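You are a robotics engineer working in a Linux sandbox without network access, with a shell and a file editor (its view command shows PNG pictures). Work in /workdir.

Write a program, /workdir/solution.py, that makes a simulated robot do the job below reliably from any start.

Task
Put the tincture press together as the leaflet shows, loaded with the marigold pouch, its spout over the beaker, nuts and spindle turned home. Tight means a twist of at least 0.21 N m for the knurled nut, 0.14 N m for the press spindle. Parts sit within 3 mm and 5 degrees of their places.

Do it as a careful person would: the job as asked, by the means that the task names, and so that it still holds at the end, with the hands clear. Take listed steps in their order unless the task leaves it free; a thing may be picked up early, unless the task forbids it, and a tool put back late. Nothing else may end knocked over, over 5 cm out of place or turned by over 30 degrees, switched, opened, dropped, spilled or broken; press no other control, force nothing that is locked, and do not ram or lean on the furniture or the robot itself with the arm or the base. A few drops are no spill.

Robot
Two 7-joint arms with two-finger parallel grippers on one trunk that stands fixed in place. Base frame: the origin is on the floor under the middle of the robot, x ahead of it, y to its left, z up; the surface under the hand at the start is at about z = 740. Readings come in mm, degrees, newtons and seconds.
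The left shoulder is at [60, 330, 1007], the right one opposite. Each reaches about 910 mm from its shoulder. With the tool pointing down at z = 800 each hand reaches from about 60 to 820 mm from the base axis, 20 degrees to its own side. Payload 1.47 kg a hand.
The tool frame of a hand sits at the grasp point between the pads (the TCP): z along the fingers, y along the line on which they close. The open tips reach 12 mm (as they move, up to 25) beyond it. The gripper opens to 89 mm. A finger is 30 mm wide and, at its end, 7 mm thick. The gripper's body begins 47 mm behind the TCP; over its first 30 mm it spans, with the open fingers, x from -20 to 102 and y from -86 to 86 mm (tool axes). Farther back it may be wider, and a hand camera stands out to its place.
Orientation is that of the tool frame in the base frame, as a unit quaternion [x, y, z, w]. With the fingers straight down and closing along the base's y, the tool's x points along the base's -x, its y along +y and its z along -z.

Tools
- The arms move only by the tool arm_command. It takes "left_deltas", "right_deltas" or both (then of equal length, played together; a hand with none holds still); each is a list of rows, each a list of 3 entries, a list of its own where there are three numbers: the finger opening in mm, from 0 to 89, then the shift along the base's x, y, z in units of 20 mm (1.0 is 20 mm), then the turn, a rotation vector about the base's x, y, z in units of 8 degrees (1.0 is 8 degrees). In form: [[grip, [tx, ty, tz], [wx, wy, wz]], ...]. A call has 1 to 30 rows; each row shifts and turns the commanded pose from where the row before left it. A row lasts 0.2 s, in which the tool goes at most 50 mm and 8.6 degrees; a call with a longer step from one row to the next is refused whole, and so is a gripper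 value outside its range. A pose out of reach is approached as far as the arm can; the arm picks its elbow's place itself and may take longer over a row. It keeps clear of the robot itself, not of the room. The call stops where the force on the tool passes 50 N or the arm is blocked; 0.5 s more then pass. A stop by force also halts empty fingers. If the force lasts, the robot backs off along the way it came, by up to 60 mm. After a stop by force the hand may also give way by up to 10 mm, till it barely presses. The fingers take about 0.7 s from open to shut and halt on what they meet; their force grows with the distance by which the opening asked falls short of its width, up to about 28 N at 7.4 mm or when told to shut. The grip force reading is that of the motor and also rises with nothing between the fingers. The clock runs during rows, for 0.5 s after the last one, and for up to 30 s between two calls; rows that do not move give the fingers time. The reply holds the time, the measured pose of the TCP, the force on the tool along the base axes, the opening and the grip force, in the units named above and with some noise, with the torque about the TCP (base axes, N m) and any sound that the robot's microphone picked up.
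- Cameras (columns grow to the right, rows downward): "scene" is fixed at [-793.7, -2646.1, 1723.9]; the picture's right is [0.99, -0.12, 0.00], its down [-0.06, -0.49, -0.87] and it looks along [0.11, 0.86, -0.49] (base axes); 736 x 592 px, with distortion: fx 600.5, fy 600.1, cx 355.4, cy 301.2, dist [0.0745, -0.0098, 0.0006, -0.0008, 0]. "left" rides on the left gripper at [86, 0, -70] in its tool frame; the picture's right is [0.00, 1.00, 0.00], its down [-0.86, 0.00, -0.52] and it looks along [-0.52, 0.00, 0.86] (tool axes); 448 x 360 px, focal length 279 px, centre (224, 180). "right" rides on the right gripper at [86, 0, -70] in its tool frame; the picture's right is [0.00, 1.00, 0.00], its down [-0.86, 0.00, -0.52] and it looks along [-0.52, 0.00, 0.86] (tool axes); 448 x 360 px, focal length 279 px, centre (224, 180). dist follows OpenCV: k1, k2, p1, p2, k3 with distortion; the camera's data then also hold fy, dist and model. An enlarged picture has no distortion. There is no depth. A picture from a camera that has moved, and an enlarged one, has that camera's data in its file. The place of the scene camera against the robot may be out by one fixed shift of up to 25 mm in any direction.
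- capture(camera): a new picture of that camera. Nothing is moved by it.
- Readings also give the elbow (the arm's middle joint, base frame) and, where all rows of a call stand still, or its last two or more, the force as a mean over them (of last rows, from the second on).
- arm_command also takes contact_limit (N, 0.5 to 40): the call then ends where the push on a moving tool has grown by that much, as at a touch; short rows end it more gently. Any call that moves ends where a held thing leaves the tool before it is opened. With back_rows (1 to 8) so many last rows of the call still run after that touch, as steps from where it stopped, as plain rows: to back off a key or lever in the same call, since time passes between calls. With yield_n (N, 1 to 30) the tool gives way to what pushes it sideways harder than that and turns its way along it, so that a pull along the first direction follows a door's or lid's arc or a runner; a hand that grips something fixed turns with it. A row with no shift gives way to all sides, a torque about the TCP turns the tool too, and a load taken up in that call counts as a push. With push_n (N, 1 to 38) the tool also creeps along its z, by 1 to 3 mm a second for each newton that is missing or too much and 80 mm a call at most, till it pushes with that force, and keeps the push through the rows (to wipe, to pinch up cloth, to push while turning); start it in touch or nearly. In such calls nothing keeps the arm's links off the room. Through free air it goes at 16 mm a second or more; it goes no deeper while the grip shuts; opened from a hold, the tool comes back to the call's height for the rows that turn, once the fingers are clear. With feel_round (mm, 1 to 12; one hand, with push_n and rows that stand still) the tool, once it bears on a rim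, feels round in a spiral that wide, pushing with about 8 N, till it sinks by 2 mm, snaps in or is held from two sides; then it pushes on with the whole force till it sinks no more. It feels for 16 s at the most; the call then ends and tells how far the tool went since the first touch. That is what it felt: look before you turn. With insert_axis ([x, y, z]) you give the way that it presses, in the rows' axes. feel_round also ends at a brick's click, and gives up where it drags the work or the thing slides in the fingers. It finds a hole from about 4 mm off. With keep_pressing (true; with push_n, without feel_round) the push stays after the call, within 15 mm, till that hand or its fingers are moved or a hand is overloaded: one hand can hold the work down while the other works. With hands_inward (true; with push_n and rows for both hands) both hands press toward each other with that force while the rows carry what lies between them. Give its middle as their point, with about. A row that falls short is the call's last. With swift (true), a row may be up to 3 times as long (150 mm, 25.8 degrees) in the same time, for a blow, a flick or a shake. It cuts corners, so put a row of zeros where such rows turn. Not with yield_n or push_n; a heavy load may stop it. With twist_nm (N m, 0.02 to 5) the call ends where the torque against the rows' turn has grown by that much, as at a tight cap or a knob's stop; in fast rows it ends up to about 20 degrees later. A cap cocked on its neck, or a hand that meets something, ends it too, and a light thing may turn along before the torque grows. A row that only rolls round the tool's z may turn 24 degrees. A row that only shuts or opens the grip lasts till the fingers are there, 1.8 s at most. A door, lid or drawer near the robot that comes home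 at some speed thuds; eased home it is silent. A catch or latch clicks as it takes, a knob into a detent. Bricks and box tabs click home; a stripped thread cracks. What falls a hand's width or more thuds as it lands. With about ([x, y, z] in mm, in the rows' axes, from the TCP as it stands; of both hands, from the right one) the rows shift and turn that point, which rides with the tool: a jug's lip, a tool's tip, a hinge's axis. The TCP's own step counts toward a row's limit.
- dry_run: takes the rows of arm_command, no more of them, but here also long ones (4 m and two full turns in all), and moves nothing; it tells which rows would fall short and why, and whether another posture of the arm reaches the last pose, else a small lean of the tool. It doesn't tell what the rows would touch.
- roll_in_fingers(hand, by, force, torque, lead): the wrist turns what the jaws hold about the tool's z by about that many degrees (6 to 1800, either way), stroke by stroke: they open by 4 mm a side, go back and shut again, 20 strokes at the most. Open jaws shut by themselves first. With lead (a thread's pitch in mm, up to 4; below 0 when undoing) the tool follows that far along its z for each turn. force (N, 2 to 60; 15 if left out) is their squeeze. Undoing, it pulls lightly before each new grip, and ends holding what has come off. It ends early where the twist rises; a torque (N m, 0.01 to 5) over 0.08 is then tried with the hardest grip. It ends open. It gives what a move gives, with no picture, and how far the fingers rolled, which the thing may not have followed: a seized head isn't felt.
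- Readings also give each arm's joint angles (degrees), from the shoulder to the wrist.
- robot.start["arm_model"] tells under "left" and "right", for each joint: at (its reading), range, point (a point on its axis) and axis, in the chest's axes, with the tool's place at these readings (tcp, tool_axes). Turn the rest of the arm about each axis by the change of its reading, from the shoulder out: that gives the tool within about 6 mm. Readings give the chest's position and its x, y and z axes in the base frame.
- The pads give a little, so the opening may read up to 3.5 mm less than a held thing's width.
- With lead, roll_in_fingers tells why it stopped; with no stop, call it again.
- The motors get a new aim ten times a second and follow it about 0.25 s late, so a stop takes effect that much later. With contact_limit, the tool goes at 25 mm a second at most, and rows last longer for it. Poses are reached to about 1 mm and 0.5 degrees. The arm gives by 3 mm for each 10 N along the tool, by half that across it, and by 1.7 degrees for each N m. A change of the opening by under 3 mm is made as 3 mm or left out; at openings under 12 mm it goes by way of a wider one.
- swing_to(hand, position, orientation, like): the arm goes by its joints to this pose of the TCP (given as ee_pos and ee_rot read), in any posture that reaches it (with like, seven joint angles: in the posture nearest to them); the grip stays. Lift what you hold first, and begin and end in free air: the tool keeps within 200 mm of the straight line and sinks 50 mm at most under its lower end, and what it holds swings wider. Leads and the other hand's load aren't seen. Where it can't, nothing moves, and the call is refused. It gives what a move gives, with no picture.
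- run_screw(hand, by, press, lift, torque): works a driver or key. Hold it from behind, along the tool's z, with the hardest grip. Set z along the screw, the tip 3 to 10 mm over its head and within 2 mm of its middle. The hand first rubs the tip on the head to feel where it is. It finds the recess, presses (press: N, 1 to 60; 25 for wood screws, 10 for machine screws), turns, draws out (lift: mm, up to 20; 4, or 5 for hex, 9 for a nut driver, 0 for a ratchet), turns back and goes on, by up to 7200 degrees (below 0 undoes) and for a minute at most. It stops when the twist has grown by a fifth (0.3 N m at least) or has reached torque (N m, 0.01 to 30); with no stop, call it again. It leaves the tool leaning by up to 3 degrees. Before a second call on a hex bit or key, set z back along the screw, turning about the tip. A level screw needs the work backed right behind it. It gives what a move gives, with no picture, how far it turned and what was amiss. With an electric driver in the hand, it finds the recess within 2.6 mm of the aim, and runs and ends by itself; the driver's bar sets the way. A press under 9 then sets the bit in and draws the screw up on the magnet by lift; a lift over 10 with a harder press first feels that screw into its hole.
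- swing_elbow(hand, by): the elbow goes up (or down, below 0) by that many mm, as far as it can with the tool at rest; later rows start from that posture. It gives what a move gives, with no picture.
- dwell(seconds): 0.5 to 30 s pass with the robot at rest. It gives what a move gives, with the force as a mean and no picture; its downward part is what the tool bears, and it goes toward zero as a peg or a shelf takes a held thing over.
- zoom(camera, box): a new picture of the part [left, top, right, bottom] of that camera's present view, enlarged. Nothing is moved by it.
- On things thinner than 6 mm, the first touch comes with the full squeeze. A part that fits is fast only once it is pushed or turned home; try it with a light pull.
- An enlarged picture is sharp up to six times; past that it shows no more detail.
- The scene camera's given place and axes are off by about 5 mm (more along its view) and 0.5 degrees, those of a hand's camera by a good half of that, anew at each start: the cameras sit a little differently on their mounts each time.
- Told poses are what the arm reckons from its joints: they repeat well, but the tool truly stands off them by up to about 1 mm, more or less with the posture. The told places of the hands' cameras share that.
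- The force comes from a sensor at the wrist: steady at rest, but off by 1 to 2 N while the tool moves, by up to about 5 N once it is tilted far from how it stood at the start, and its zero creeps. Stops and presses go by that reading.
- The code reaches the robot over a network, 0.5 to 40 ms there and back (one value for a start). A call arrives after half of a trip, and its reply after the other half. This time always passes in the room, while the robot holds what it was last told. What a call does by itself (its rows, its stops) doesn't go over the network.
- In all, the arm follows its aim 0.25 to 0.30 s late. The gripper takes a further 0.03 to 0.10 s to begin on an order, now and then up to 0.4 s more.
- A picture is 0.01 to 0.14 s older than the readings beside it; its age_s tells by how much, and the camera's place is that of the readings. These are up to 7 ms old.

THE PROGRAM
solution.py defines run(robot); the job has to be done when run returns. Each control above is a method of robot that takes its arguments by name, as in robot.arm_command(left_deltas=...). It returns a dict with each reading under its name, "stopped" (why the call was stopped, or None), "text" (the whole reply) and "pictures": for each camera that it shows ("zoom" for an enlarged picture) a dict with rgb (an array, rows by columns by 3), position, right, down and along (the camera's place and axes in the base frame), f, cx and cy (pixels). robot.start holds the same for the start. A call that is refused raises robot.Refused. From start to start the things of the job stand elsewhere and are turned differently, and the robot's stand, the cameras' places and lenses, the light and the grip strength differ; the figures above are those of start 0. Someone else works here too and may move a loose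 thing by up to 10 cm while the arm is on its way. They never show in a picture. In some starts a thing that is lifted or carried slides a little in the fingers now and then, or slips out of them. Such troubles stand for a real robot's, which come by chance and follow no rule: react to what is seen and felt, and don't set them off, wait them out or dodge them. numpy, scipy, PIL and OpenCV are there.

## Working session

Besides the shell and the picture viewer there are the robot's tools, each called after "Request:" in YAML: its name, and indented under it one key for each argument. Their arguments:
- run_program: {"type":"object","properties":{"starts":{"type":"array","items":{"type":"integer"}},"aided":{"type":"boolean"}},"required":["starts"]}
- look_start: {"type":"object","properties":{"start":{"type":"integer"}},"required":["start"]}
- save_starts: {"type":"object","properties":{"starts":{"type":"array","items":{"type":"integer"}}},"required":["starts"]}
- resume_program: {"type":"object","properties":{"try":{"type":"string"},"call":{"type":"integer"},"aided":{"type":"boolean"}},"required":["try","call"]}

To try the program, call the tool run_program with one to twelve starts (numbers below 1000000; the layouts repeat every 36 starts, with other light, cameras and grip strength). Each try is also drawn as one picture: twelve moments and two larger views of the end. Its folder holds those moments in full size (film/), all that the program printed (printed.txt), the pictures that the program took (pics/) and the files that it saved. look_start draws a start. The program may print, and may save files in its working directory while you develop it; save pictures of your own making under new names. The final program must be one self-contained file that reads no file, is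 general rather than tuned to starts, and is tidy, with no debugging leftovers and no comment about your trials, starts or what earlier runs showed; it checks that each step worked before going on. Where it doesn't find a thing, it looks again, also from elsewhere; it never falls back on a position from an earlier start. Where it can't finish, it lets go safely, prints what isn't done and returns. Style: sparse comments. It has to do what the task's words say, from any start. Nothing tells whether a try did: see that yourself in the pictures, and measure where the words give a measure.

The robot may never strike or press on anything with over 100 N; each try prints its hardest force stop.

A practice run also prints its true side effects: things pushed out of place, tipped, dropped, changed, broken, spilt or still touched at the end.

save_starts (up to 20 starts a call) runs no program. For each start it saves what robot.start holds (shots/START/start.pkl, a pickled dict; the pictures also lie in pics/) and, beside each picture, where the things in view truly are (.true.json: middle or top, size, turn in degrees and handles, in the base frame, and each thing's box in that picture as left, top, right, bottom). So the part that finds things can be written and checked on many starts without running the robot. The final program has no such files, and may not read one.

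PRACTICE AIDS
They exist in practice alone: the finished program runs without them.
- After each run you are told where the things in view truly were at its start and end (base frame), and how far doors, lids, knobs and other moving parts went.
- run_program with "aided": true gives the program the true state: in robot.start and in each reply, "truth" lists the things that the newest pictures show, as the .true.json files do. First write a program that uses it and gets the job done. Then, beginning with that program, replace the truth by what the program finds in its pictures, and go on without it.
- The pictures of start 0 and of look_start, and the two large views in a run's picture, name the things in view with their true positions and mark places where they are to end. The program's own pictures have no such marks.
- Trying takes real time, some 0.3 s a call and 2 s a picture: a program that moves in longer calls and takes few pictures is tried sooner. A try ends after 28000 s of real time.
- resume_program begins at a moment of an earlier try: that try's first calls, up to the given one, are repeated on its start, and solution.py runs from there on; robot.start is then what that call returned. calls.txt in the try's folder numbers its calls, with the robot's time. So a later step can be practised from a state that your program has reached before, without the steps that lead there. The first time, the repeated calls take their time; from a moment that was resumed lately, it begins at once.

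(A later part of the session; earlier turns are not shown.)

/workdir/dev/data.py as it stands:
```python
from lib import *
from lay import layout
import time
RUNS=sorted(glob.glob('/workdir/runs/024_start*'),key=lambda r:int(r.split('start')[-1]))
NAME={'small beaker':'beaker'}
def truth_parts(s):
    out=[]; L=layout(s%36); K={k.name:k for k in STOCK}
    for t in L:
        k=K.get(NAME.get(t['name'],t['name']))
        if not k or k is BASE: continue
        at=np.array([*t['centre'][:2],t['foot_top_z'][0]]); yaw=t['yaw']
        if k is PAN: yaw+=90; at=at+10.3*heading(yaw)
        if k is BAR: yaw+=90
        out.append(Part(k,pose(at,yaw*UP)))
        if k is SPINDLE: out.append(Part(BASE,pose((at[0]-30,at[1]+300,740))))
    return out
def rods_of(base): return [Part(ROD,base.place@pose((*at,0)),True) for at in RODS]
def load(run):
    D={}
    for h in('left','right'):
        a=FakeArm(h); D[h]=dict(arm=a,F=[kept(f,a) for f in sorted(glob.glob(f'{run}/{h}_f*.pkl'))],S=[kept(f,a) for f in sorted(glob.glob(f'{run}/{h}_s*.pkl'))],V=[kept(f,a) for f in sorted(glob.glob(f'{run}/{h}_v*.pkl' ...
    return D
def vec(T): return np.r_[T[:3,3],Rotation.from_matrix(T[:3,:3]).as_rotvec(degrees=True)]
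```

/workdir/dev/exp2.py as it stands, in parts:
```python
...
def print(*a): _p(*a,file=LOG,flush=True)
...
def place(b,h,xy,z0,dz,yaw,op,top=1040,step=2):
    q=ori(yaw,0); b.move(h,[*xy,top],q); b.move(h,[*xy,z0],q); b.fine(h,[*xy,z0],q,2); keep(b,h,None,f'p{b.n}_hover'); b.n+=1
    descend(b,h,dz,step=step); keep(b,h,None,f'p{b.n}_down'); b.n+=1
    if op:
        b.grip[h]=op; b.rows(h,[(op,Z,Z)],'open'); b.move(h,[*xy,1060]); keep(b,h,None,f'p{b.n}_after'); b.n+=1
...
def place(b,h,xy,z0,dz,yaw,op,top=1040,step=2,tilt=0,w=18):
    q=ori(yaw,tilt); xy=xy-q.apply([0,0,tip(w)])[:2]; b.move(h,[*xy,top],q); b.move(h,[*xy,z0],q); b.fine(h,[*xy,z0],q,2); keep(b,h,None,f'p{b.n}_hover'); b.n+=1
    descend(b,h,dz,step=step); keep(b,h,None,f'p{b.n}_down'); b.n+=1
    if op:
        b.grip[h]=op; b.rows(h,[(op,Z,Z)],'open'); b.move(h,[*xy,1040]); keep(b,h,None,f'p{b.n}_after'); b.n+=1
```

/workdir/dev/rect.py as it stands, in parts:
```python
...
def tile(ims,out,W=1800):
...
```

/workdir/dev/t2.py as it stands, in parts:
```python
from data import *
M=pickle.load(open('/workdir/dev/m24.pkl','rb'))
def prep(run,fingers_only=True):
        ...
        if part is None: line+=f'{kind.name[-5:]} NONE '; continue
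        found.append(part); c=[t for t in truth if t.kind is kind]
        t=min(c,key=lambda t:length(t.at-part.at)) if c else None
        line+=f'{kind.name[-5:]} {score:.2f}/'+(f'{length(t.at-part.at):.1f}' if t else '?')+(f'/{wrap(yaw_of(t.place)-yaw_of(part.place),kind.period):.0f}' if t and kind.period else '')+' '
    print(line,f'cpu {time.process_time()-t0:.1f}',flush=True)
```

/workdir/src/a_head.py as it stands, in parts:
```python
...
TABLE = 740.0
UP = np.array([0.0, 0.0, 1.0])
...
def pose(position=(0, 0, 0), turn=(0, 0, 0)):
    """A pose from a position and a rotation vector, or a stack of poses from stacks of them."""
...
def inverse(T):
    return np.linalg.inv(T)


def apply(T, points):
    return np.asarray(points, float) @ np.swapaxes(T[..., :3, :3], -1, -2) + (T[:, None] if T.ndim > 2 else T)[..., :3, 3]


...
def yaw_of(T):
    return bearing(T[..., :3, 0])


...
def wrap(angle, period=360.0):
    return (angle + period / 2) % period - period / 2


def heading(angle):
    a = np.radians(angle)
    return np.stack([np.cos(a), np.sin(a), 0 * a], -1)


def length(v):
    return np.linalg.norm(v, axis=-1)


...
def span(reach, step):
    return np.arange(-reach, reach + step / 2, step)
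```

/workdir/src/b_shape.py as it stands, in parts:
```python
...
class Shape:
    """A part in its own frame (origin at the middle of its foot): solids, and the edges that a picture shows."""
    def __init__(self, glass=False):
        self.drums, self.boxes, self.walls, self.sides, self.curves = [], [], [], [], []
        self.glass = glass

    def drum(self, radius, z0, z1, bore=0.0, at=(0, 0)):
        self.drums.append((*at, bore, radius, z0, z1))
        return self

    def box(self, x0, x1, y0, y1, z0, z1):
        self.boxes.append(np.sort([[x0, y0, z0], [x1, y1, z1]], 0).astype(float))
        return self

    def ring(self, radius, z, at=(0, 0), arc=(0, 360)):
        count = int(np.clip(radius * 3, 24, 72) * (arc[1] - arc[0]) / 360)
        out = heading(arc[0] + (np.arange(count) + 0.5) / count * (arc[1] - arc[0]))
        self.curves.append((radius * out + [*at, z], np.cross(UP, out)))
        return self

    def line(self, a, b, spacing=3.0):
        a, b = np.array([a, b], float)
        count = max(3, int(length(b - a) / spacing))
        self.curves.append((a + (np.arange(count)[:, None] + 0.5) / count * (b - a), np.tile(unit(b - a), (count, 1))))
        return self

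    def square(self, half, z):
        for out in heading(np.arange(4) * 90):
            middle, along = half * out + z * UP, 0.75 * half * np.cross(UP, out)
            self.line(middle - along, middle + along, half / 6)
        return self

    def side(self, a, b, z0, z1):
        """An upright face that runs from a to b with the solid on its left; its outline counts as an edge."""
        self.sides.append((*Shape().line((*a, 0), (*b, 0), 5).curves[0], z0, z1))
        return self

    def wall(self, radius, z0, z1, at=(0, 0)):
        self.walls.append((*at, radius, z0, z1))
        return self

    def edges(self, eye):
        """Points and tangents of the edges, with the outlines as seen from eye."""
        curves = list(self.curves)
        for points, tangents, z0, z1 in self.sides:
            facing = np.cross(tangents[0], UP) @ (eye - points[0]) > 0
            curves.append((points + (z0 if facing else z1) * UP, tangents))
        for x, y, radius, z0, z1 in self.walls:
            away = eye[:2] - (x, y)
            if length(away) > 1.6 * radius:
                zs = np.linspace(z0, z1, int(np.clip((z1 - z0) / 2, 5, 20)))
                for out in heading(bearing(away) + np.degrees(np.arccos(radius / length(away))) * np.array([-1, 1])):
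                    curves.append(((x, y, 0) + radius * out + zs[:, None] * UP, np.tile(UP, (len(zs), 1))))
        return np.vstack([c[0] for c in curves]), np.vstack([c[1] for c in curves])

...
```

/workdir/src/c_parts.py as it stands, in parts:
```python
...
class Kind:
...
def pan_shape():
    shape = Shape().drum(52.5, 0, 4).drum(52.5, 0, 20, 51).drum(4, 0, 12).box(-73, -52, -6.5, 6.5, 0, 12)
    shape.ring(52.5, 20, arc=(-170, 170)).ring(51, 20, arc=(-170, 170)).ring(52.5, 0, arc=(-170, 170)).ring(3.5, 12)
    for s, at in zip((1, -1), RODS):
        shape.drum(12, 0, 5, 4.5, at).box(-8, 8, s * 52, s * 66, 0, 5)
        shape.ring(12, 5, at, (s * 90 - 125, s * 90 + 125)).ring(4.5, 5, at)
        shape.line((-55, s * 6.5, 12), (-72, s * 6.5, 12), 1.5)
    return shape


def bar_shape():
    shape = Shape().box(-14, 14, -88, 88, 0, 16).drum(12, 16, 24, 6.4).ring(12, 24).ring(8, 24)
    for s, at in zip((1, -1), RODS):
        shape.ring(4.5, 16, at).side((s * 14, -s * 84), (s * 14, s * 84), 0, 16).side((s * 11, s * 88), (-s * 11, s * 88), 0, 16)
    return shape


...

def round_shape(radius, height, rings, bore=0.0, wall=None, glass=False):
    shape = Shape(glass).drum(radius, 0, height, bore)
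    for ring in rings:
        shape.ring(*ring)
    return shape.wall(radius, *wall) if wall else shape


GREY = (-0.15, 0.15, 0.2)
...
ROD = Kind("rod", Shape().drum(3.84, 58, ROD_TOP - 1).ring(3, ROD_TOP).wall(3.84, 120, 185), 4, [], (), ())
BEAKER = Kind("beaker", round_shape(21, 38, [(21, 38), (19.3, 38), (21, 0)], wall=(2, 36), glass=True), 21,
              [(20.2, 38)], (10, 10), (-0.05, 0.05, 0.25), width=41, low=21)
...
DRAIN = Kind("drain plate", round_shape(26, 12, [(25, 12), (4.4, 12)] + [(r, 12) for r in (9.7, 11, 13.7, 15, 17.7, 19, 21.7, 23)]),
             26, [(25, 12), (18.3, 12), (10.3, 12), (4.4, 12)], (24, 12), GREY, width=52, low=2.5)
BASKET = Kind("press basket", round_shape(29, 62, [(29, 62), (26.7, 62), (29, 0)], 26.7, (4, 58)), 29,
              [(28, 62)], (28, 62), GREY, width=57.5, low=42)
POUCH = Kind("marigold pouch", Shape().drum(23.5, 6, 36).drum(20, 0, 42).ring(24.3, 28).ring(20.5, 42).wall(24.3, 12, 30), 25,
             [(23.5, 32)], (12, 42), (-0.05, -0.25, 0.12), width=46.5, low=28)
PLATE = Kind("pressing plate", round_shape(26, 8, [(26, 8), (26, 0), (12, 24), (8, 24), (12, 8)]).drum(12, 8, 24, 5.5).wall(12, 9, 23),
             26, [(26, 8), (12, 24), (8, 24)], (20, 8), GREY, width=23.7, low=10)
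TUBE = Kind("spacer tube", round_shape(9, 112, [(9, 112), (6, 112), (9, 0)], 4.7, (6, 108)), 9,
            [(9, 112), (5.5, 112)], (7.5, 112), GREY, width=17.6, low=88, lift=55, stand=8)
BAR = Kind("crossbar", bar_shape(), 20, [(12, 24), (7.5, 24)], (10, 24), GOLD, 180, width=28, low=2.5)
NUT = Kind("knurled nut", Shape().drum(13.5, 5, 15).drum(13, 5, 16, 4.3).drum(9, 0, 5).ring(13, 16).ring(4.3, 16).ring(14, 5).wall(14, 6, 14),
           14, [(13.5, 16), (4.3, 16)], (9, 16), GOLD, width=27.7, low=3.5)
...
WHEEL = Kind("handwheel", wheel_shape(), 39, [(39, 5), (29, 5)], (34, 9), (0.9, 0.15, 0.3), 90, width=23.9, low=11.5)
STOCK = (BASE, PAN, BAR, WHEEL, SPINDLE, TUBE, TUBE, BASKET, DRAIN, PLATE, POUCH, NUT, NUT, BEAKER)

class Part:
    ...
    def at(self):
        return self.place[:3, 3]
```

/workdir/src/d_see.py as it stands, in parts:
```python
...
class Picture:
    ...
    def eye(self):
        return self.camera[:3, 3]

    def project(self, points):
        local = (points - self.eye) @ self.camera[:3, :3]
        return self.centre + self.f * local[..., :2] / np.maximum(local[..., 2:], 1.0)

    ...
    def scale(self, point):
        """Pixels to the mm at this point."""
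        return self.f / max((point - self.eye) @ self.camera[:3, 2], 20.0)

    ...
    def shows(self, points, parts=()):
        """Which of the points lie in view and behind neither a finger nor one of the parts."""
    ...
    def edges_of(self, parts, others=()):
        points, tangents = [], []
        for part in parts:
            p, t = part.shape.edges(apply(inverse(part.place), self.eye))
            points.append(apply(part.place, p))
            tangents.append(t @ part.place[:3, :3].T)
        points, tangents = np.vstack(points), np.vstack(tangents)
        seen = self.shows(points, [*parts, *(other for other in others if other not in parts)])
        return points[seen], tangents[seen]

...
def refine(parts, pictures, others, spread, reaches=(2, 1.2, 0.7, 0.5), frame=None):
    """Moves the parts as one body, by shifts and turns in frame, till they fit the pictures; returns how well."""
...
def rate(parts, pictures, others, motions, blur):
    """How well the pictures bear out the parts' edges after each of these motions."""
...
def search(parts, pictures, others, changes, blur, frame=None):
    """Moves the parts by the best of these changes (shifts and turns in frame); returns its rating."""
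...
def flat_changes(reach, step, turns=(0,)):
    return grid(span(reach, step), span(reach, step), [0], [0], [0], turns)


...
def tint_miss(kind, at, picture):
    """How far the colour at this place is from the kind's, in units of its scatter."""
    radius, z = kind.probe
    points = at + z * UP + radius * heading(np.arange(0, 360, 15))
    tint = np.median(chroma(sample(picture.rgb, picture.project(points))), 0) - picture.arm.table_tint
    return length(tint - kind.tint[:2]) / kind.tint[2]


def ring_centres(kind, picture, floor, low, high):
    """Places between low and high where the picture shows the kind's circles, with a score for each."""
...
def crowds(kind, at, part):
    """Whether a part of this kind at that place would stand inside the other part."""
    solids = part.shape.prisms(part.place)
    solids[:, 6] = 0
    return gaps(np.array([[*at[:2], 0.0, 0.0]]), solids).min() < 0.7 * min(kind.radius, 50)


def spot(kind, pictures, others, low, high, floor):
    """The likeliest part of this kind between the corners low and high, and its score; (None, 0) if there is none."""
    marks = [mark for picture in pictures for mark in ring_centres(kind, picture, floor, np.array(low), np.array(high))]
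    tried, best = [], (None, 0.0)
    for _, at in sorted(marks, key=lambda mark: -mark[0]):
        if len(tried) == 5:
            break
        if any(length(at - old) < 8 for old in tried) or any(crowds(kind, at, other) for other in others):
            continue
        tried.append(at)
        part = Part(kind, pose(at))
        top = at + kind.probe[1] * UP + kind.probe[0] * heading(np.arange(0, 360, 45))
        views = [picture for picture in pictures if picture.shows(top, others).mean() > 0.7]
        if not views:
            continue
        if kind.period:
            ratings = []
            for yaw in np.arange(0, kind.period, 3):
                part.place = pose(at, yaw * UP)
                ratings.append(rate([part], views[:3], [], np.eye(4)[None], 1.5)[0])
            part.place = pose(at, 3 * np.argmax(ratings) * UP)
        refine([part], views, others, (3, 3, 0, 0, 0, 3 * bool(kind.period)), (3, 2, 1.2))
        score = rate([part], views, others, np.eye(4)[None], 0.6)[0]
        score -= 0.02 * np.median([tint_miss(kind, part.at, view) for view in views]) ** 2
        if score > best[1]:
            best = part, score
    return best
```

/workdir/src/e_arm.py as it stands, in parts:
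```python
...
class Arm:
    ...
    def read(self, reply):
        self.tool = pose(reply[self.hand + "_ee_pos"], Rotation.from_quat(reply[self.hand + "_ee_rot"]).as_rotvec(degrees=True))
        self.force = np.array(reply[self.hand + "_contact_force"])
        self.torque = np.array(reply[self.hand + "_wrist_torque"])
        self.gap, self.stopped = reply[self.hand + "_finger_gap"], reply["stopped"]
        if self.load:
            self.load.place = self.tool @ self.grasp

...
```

```bash
cd /workdir/dev && cat > t3.py <<'E'
from t2 import *
ims=[]
for run in [r for r in RUNS if int(r.split('start')[-1]) in (8,12,17,31,32,34)]:
    s,D=prep(run); pics=D['left']['S']+D['right']['S']; truth=truth_parts(s)
    for t in truth:
        if t.kind in (NUT,DRAIN):
            L=[]
            for p in pics:
                if p.shows(t.at[None]+10*UP,[o for o in truth if o is not t])[0]:
                    m=ring_centres(t.kind,p,TABLE,t.at[:2]-30,t.at[:2]+30); m=[x for x in m if length(x[1]-t.at)<6]
                    q=Part(t.kind,t.place.copy()); refine([q],[p],[],(3,3,0,0,0,0),(3,2,1.2))
                    L.append((round(float(m[0][0]),2) if m else None,round(float(tint_miss(t.kind,t.at,p)),1),round(float(rate([q],[p],[],np.eye(4)[None],.6)[0]),2)))
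                    u,v=p.project(t.at+10*UP).astype(int); ims.append(cv2.resize(cv2.getRectSubPix(p.rgb,(80,80),(float(u),float(v))),None,fx=1.8,fy=1.8))
            print(s,t.kind.name,t.at,L)
tile(ims,'/tmp/a.png')
E
python t3.py
```

```text
8 drain plate [667. 274. 740.] [(0.49, 0.1, 0.36), (0.47, 0.3, 0.3), (0.45, 0.2, 0.29), (0.52, 0.1, 0.38)]
8 knurled nut [480.  17. 740.] [(0.63, 2.3, 0.74), (0.04, 4.7, 0.75), (0.53, 3.2, 0.83), (0.82, 1.6, 0.76), (0.45, 3.5, 0.82)]
8 knurled nut [490. 160. 740.] [(0.8, 1.8, 0.77), (0.67, 2.4, 0.75), (0.36, 3.8, 0.87), (0.91, 0.4, 0.79)]
12 drain plate [566. 289. 740.] [(0.47, 0.3, 0.32), (0.45, 0.5, 0.3), (0.5, 0.4, 0.33), (0.53, 0.3, 0.35)]
12 knurled nut [432. -91. 740.] [(0.7, 2.4, 0.77), (0.84, 1.6, 0.53), (0.75, 1.4, 0.76), (0.23, 4.1, 0.86)]
12 knurled nut [598.  -5. 740.] [(-0.01, 4.9, 0.8), (0.91, 0.4, 0.8), (0.64, 0.5, 0.71), (0.6, 0.3, 0.74), (-0.12, 5.2, 0.8), (0.92, 0.3, 0.81)]
17 drain plate [712. -24. 740.] [(0.54, 0.0, 0.4), (0.6, 0.0, 0.38), (0.54, 0.1, 0.48), (0.47, 0.3, 0.33), (0.55, 0.4, 0.44), (0.55, 0.1, 0.42)]
17 knurled nut [370. -85. 740.] [(0.8, 1.5, 0.79), (0.1, 4.6, 0.84)]
17 knurled nut [ 766. -248.  740.] [(0.72, 0.6, 0.61), (0.93, 0.4, 0.83), (0.92, 0.4, 0.82)]
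31 drain plate [747. 205. 740.] [(None, 0.2, 0.25), (0.51, 0.2, 0.32), (0.67, 0.3, 0.54), (None, 0.2, 0.27), (0.63, 0.2, 0.4), (None, 0.1, 0.35)]
31 knurled nut [ 625. -306.  740.] [(0.91, 0.4, 0.81), (0.17, 4.4, 0.8), (0.07, 4.1, 0.69), (0.9, 0.4, 0.76)]
31 knurled nut [ 862. -293.  740.] [(0.92, 0.4, 0.81), (0.89, 0.5, 0.57)]
32 drain plate [407. 263. 740.] [(0.45, 0.2, 0.28), (0.49, 0.2, 0.36)]
32 knurled nut [ 526. -323.  740.] [(0.85, 1.6, 0.84), (0.18, 4.3, 0.77), (0.89, 0.4, 0.79)]
32 knurled nut [ 672. -301.  740.] [(0.9, 0.5, 0.79), (0.05, 4.7, 0.81), (0.79, 1.9, 0.8), (0.9, 0.5, 0.78)]
34 drain plate [714. 303. 740.] [(0.52, 0.2, 0.38), (0.59, 0.2, 0.44), (0.47, 0.2, 0.31), (0.55, 0.2, 0.43)]
34 knurled nut [ 684. -257.  740.] [(0.89, 0.5, 0.43), (0.05, 4.7, 0.44), (0.63, 2.7, 0.77), (0.88, 0.6, 0.45)]
34 knurled nut [541. 292. 740.] [(0.81, 1.6, 0.82), (0.12, 4.5, 0.76), (0.87, 0.9, 0.79), (0.91, 0.4, 0.82)]
```

View /tmp/a.png

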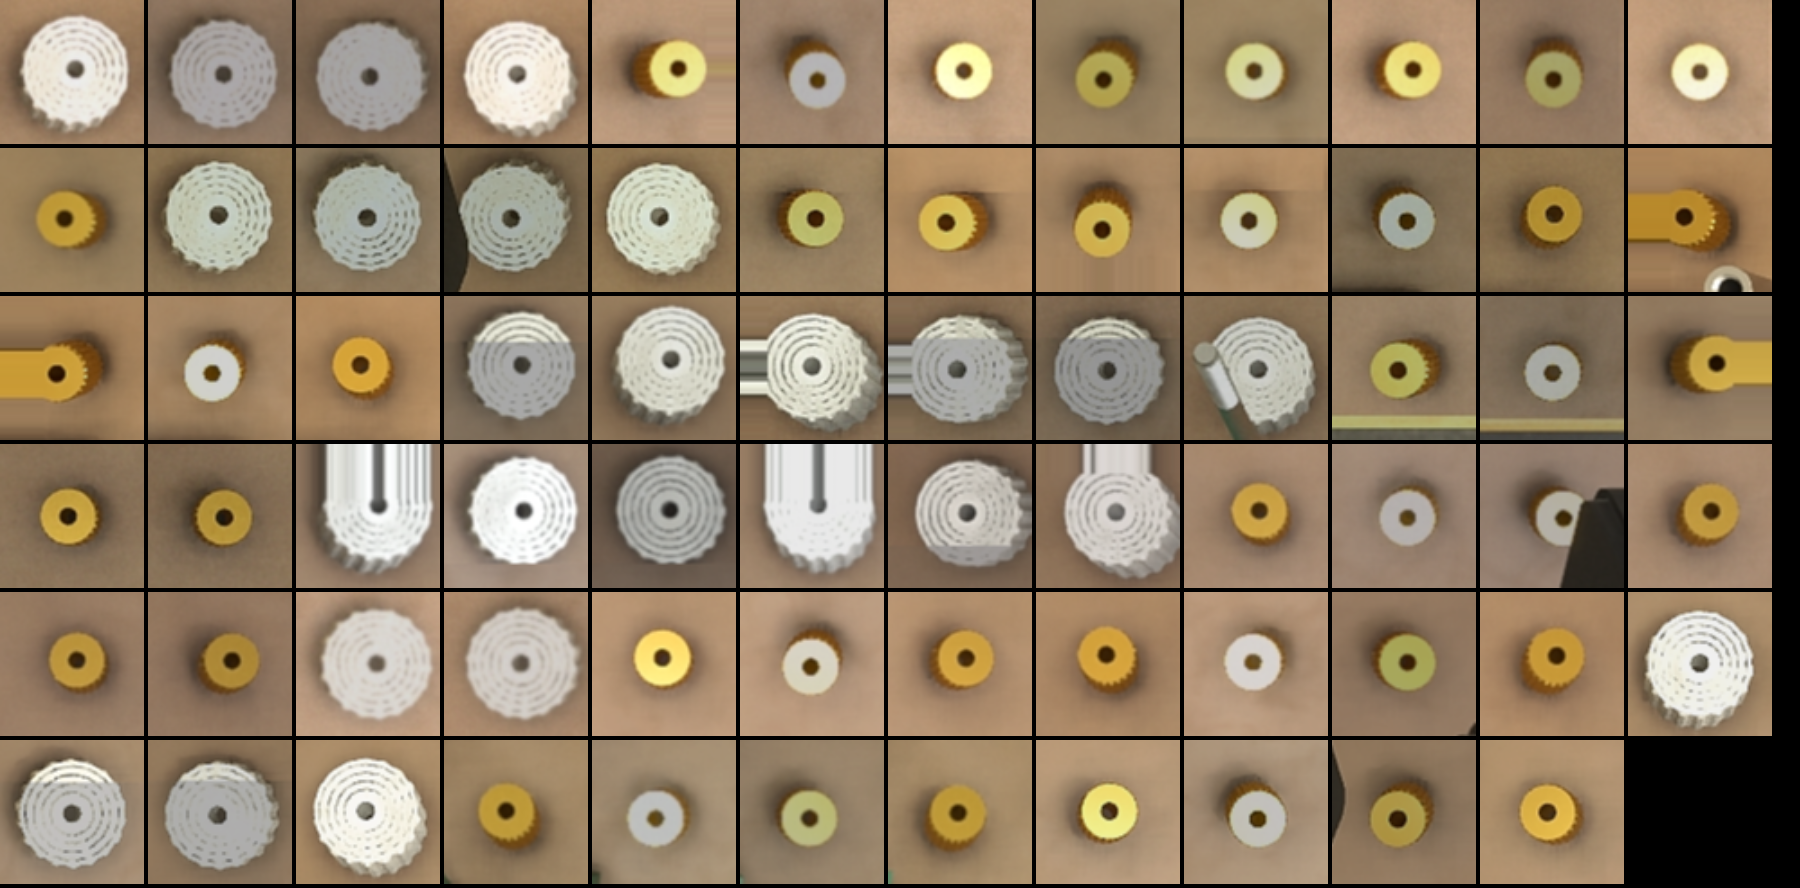

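```bash
cd /workdir && python - <<'E'
import re
p='src/c_parts.py'; s=open(p).read()
s=s.replace("shape.ring(52.5, 20, arc=(-170, 170)).ring(51, 20, arc=(-170, 170)).ring(52.5, 0, arc=(-170, 170)).ring(3.5, 12)",
 "shape.ring(52.5, 20, arc=(-170, 170)).ring(50.7, 20, arc=(-170, 170)).ring(4, 11.5)")
s=s.replace("(s * 90 - 125, s * 90 + 125)).ring(4.5, 5, at)","(s * 90 - 125, s * 90 + 125)).ring(4.35, 5, at)")
s=s.replace(".ring(12, 24).ring(8, 24)\n",".ring(12, 24).ring(7.8, 24)\n")
s=s.replace("shape.ring(4.5, 16, at).side((s * 14, -s * 84), (s * 14, s * 84), 0, 16)","shape.ring(4.6, 16, at).side((s * 13.9, -s * 84), (s * 13.9, s * 84), 0, 16)")
s=s.replace('''def round_shape(''','''def drain_shape():
    shape = Shape().drum(26, 0, 12).ring(25, 12).ring(4.4, 12).wall(25.6, 1, 11)
    shape.details = round_shape(26, 12, [(r + step, 12) for r in (9.6, 13.6, 17.6, 21.6) for step in (0, 1.35)]).curves
    return shape


def spindle_shape():
    shape = Shape().drum(5, 0, 57).drum(6, 57, 85).drum(13.5, 85, 99).box(-4.9, 4.9, -4.9, 4.9, 99, 115)
    shape.ring(13.7, 99).ring(13.8, 85.5).wall(14, 86, 98).wall(5, 36, 55).square(5, 115.2)
    for corner in 5 * np.sqrt(2) * heading(45 + np.arange(4) * 90):
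        shape.line(corner + 101 * UP, corner + 114 * UP, 2)
    return shape


def round_shape(''')
s=re.sub(r'DRAIN = Kind\(.*?low=2.5\)\n','''DRAIN = Kind("drain plate", drain_shape(), 26, [(25.3, 12), (4.4, 12)], (24, 12), GREY, width=52, low=2.5)\n''',s,count=1,flags=re.S)
s=re.sub(r'SPINDLE = Kind\(.*?stand=4\)\n','''SPINDLE = Kind("press spindle", spindle_shape(), 14, [(13.7, 99)], (10.5, 99), GREY, 90, width=27.7, low=86, lift=45, stand=4)\n''',s,count=1,flags=re.S)
s=s.replace("(26.7, 62), (29, 0)], 26.7","(26.8, 62), (29, 0)], 26.7").replace("[(29, 62), (26.8","[(29.1, 62), (26.8")
s=s.replace("[(26, 8), (26, 0), (12, 24), (8, 24), (12, 8)]","[(26, 8), (26, 0.5), (11.9, 24), (7.8, 24), (12, 8)]")
s=s.replace("[(9, 112), (6, 112), (9, 0)]","[(8.9, 112), (5.85, 112), (9, 0)]")
s=s.replace(".ring(13, 16).ring(4.3, 16).ring(14, 5)",".ring(13.05, 16).ring(4.3, 16).ring(13.7, 5)")
s=s.replace("[(21, 38), (19.3, 38), (21, 0)]","[(21, 38), (19.45, 38), (21, 0.5)]")
s=s.replace("BASKET, DRAIN, PLATE, POUCH, NUT, NUT, BEAKER)","BASKET, NUT, NUT, PLATE, POUCH, DRAIN, BEAKER)")
open(p,'w').write(s)
p='src/b_shape.py'; s=open(p).read()
s=s.replace("self.drums, self.boxes, self.walls, self.sides, self.curves = [], [], [], [], []","self.drums, self.boxes, self.walls, self.sides, self.curves, self.details = [], [], [], [], [], []")
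s=s.replace('''    def edges(self, eye):''','''    def edges(self, eye, close=False):''').replace("curves = list(self.curves)","curves = self.curves + self.details * close")
open(p,'w').write(s)
p='src/d_see.py'; s=open(p).read()
s=s.replace("part.shape.edges(apply(inverse(part.place), self.eye))","part.shape.edges(apply(inverse(part.place), self.eye), bool(self.scale(part.at) > 2.5))")
a=s.index("def spot(")
s=s[:a]+'''def fit(parts, pictures, others, spread, frame=None):
    """Like refine, but first tries shifts on a grid as wide as the spread; returns the rating of the result."""
    reach = 2 * spread[0]
    if reach > 3:
        search(parts, pictures, others, flat_changes(reach, 1.5, span(2 * spread[5], 2) if spread[5] > 1 else [0]), 1.2, frame)
    search(parts, pictures, others, flat_changes(min(reach, 2.4), 0.4), 0.3, frame)
    refine(parts, pictures, others, spread, (1.2, 0.8, 0.5, 0.5), frame)
    return rate(parts, pictures, others, np.eye(4)[None], 0.4)[0]


def spot(kind, pictures, others, low, high, floor):
    """The likeliest part of this kind between the corners low and high, and its score; (None, 0) if there is none."""
    marks = [(*mark, picture) for picture in pictures for mark in ring_centres(kind, picture, floor, np.array(low), np.array(high))]
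    tried, best = [], (None, 0.0)
    for _, at, picture in sorted(marks, key=lambda mark: -mark[0]):
        if len(tried) == 4:
            break
        if any(length(at - old) < 8 for old in tried) or any(crowds(kind, at, other) for other in others):
            continue
        tried.append(at)
        yaws = np.arange(0, kind.period or 1, 3)
        yaw = yaws[np.argmax([rate([Part(kind, pose(at, yaw * UP))], [picture], [], np.eye(4)[None], 1.5) for yaw in yaws])]
        top = at + kind.probe[1] * UP + kind.probe[0] * heading(np.arange(0, 360, 45))
        views = [view for view in pictures if view.shows(top, others).mean() > 0.7]
        fits = []
        for view in views:
            part = Part(kind, pose(at, yaw * UP))
            refine([part], [view], others, (3, 3, 0, 0, 0, 3 * bool(kind.period)), (4, 2, 1.2))
            fits.append((rate([part], [view], others, np.eye(4)[None], 0.6)[0], tint_miss(kind, part.at, view), *part.at, yaw_of(part.place)))
        if fits:
            rating, miss, *at, yaws = np.array(fits).T
            score = np.median(rating) - 0.02 * miss.min() ** 2
            if score > best[1]:
                best = Part(kind, pose(np.median(at, 1), (yaw + np.median(wrap(yaws - yaw))) * UP)), score
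    return best
'''
open(p,'w').write(s)
E
cd dev && sed -i 's/^from data import \*/from data2 import *\nRUNS=RUNS+RUNS2/' t2.py && python - <<'E'
s=open('/workdir/dev/t2.py').read()
s=s.replace("        found.append(part); c=","        second=spot(kind,pics,found+[part]+[t for t in truth if t.kind is kind],(180,-620),(980,640),TABLE+kind.stand)[1] if len(sys.argv)>3 else 0\n        found.append(part); c=").replace("{score:.2f}/","{score:.2f}({second:.2f})/")
open('/workdir/dev/t2.py','w').write(s)
E
export OMP_NUM_THREADS=1; (python t2.py 0 9 x > /tmp/o1 & python t2.py 9 18 x > /tmp/o2; wait; cat /tmp/o1 /tmp/o2)
```

```text
8:  base 0.64(0.01)/0.3/0 e pan 0.81(0.14)/0.8/-0 ssbar 0.84(0.22)/0.4/-0 wheel 0.73(0.00)/1.1/-1 indle 0.59(0.20)/0.5/-6  tube 0.77(0.16)/0.4  tube 0.69(0.16)/0.2 asket 0.79(0.22)/1.1 d nut 0.78(0.00)/0.4 d nut 0.72(0.00)/0.3 plate 0.73(0.29)/0.6 pouch 0.61(0.26)/2.0 plate 0.81(0.21)/1.2 eaker 0.59(0.25)/0.0  cpu 28.3
11:  base 0.68(0.04)/1.8/0 e pan 0.85(0.26)/1.1/-0 ssbar 0.85(0.21)/2.6/-0 wheel 0.72(0.09)/2.4/-0 indle 0.64(0.23)/2.7/6  tube 0.78(0.22)/2.2  tube 0.75(0.22)/2.2 asket 0.83(0.00)/1.1 d nut 0.79(0.00)/3.1 d nut 0.77(0.00)/2.4 plate 0.79(0.42)/1.9 pouch 0.63(0.55)/0.8 plate 0.80(0.26)/1.1 eaker 0.74(0.34)/1.9  cpu 28.2
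12:  base 0.70(0.06)/2.1/-0 e pan 0.83(0.16)/3.7/-0 ssbar 0.83(0.37)/2.2/0 wheel 0.72(0.00)/2.5/-0 indle 0.60(0.20)/2.5/-9  tube 0.72(0.07)/1.9  tube 0.64(0.07)/3.2 asket 0.80(0.17)/1.9 d nut 0.80(0.09)/1.7 d nut 0.74(0.09)/3.1 plate 0.73(0.11)/2.5 pouch 0.66(0.47)/2.6 plate 0.79(0.38)/2.4 eaker 0.70(0.12)/2.3  cpu 27.5
17:  base 0.66(0.02)/2.5/-0 e pan 0.85(0.25)/1.9/-0 ssbar 0.85(0.28)/0.7/-0 wheel 0.72(0.08)/1.4/1 indle 0.52(0.16)/0.3/18  tube 0.71(0.19)/2.0  tube 0.66(0.19)/0.7 asket 0.83(0.14)/3.0 d nut 0.82(0.05)/0.5 d nut 0.77(0.05)/0.5 plate 0.64(0.26)/3.4 pouch 0.65(0.41)/3.2 plate 0.45(0.28)/3.8 eaker 0.48(0.28)/3.8  cpu 27.3
20:  base 0.70(0.05)/1.0/0 e pan 0.81(0.18)/1.8/0 ssbar 0.59(0.32)/0.9/-0 wheel 0.56(0.00)/5.0/-0 indle 0.63(0.23)/0.8/-3  tube 0.70(0.19)/1.2  tube 0.68(0.19)/1.0 asket 0.80(0.00)/1.8 d nut 0.80(0.05)/0.9 d nut 0.79(0.05)/1.2 plate 0.79(0.55)/0.8 pouch 0.63(0.38)/2.3 plate 0.81(0.35)/2.1 eaker 0.65(0.28)/2.1  cpu 29.3
23:  base 0.66(0.06)/2.8/1 e pan 0.84(0.24)/2.9/0 ssbar 0.85(0.21)/3.2/0 wheel 0.71(0.13)/3.0/0 indle 0.65(0.20)/2.5/-9  tube 0.75(0.24)/2.8  tube 0.71(0.24)/2.6 asket 0.84(0.23)/2.8 d nut 0.79(0.04)/2.5 d nut 0.78(0.04)/2.7 plate 0.83(0.43)/2.8 pouch 0.66(0.41)/1.7 plate 0.82(0.22)/3.0 eaker 0.59(0.27)/2.8  cpu 28.6
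24:  base 0.69(0.10)/0.5/-0 e pan 0.84(0.25)/1.4/0 ssbar 0.73(0.25)/0.9/0 wheel 0.70(0.00)/0.7/1 indle 0.69(0.25)/1.6/-3  tube 0.66(0.36)/1.4  tube 0.73(0.36)/1.3 asket 0.83(0.36)/1.5 d nut 0.79(0.00)/1.8 d nut 0.64(0.00)/1.2 plate 0.79(0.52)/0.5 pouch 0.68(0.41)/1.1 plate 0.82(0.07)/1.7 eaker 0.60(0.16)/1.5  cpu 27.1
26:  base 0.66(0.00)/3.2/0 e pan 0.67(0.26)/3.1/-1 ssbar 0.84(0.29)/3.5/0 wheel 0.71(0.08)/3.1/-0 indle 0.65(0.46)/3.4/0  tube 0.70(0.28)/3.7  tube 0.68(0.28)/3.6 asket 0.84(0.13)/1.7 d nut 0.81(0.08)/3.4 d nut 0.78(0.08)/3.2 plate 0.76(0.44)/1.0 pouch 0.72(0.39)/1.9 plate 0.80(0.23)/1.8 eaker 0.60(0.10)/2.5  cpu 28.5
31:  base 0.67(0.01)/3.3/0 e pan 0.82(0.25)/2.7/0 ssbar 0.85(0.25)/4.1/0 wheel 0.73(0.12)/2.3/-1 indle 0.64(0.17)/3.3/-3  tube 0.75(0.05)/3.2  tube 0.66(0.05)/3.1 asket 0.80(0.16)/3.0 d nut 0.80(0.04)/3.6 d nut 0.79(0.04)/2.3 plate 0.73(0.47)/2.8 pouch 0.66(0.41)/3.7 plate 0.82(0.29)/3.6 eaker 0.62(0.23)/2.5  cpu 29.1
32:  base 0.64(0.06)/2.0/0 e pan 0.79(0.16)/4.2/0 ssbar 0.85(0.20)/1.1/-1 wheel 0.75(0.15)/1.5/0 indle 0.61(0.00)/2.1/-9  tube 0.70(0.32)/1.5  tube 0.66(0.32)/1.7 asket 0.85(0.30)/2.8 d nut 0.79(0.09)/2.0 d nut 0.79(0.09)/1.9 plate 0.81(0.04)/2.6 pouch 0.54(0.39)/3.8 plate 0.80(0.26)/2.8 eaker 0.52(0.30)/1.3  cpu 27.8
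33:  base 0.65(0.05)/1.4/0 e pan 0.83(0.16)/0.6/-0 ssbar 0.78(0.24)/1.4/0 wheel 0.73(0.11)/0.9/-0 indle 0.55(0.15)/1.1/-12  tube 0.68(0.28)/0.9  tube 0.67(0.28)/0.8 asket 0.84(0.32)/1.6 d nut 0.78(0.00)/2.2 d nut 0.77(0.00)/1.7 plate 0.71(0.54)/2.0 pouch 0.66(0.38)/2.2 plate 0.80(0.32)/1.8 eaker 0.62(0.28)/0.5  cpu 27.1
34:  base 0.71(0.00)/1.4/-0 e pan 0.83(0.25)/1.9/-0 ssbar 0.84(0.25)/3.4/-0 wheel 0.73(0.09)/3.7/2 indle 0.59(0.26)/3.3/-15  tube 0.76(0.17)/3.1  tube 0.75(0.17)/2.2 asket 0.84(0.22)/0.7 d nut 0.80(0.00)/1.0 d nut 0.79(0.00)/3.9 plate 0.71(0.48)/1.9 pouch 0.64(0.47)/1.2 plate 0.79(0.34)/1.2 eaker 0.61(0.27)/1.3  cpu 27.5
37:  base 0.69(0.02)/3.1/-0 e pan 0.81(0.17)/3.5/-0 ssbar 0.82(0.22)/3.8/-0 wheel 0.61(0.09)/0.6/1 indle 0.63(0.23)/3.0/0  tube 0.70(0.19)/3.2  tube 0.63(0.19)/3.2 asket 0.82(0.00)/2.0 d nut 0.81(0.26)/3.5 d nut 0.79(0.26)/3.5 plate 0.76(0.23)/2.0 pouch 0.70(0.35)/2.4 plate 0.82(0.24)/2.3 eaker 0.64(0.09)/3.6  cpu 27.1
39:  base 0.66(0.00)/2.6/-1 e pan 0.79(0.28)/1.8/0 ssbar 0.84(0.18)/1.8/-0 wheel 0.74(0.09)/0.9/2 indle 0.63(0.23)/1.0/-9  tube 0.76(0.20)/1.6  tube 0.76(0.20)/1.5 asket 0.80(0.29)/1.8 d nut 0.78(0.00)/2.4 d nut 0.75(0.00)/2.0 plate 0.76(0.50)/2.5 pouch 0.68(0.32)/2.7 plate 0.79(0.23)/3.2 eaker 0.61(0.28)/1.8  cpu 27.9
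41:  base 0.65(0.06)/0.9/0 e pan 0.82(0.19)/1.0/0 ssbar 0.86(0.17)/2.3/-0 wheel 0.74(0.00)/2.1/-0 indle 0.55(0.07)/2.4/-12  tube 0.72(0.33)/2.1  tube 0.70(0.33)/2.4 asket 0.79(0.38)/0.4 d nut 0.79(0.17)/0.7 d nut 0.74(0.17)/2.5 plate 0.70(0.39)/1.5 pouch 0.68(0.42)/0.7 plate 0.79(0.26)/0.8 eaker 0.63(0.25)/2.5  cpu 28.4
45:  base 0.70(0.09)/1.1/0 e pan 0.84(0.26)/1.3/-0 ssbar 0.85(0.22)/1.6/-0 wheel 0.74(0.11)/2.0/-1 indle 0.61(0.02)/1.8/-6  tube 0.66(0.10)/2.0  tube 0.64(0.10)/1.8 asket 0.82(0.18)/1.2 d nut 0.80(0.00)/1.1 d nut 0.78(0.00)/1.6 plate 0.81(0.74)/1.1 pouch 0.66(0.43)/1.8 plate 0.81(0.29)/1.6 eaker 0.62(0.25)/2.0  cpu 26.3
49:  base 0.67(0.07)/0.7/0 e pan 0.84(0.28)/2.4/-0 ssbar 0.85(0.21)/1.3/0 wheel 0.70(0.00)/1.9/1 indle 0.59(0.01)/2.1/-3  tube 0.75(0.03)/1.3  tube 0.63(0.03)/1.3 asket 0.79(0.14)/1.4 d nut 0.81(0.00)/2.3 d nut 0.79(0.00)/0.9 plate 0.72(0.55)/1.0 pouch 0.67(0.38)/1.8 plate 0.82(0.32)/1.5 eaker 0.58(0.36)/0.1  cpu 29.3
50:  base 0.58(0.08)/2.6/0 e pan 0.82(0.13)/2.4/-0 ssbar 0.85(0.23)/4.0/0 wheel 0.51(0.01)/8.6/2 indle 0.56(0.19)/3.7/9  tube 0.72(0.06)/4.0  tube 0.71(0.06)/3.8 asket 0.79(0.29)/1.9 d nut 0.79(0.06)/3.9 d nut 0.78(0.06)/3.8 plate 0.76(0.39)/4.4 pouch 0.67(0.38)/1.7 plate 0.83(0.24)/1.7 eaker 0.54(0.25)/3.7  cpu 29.3
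```

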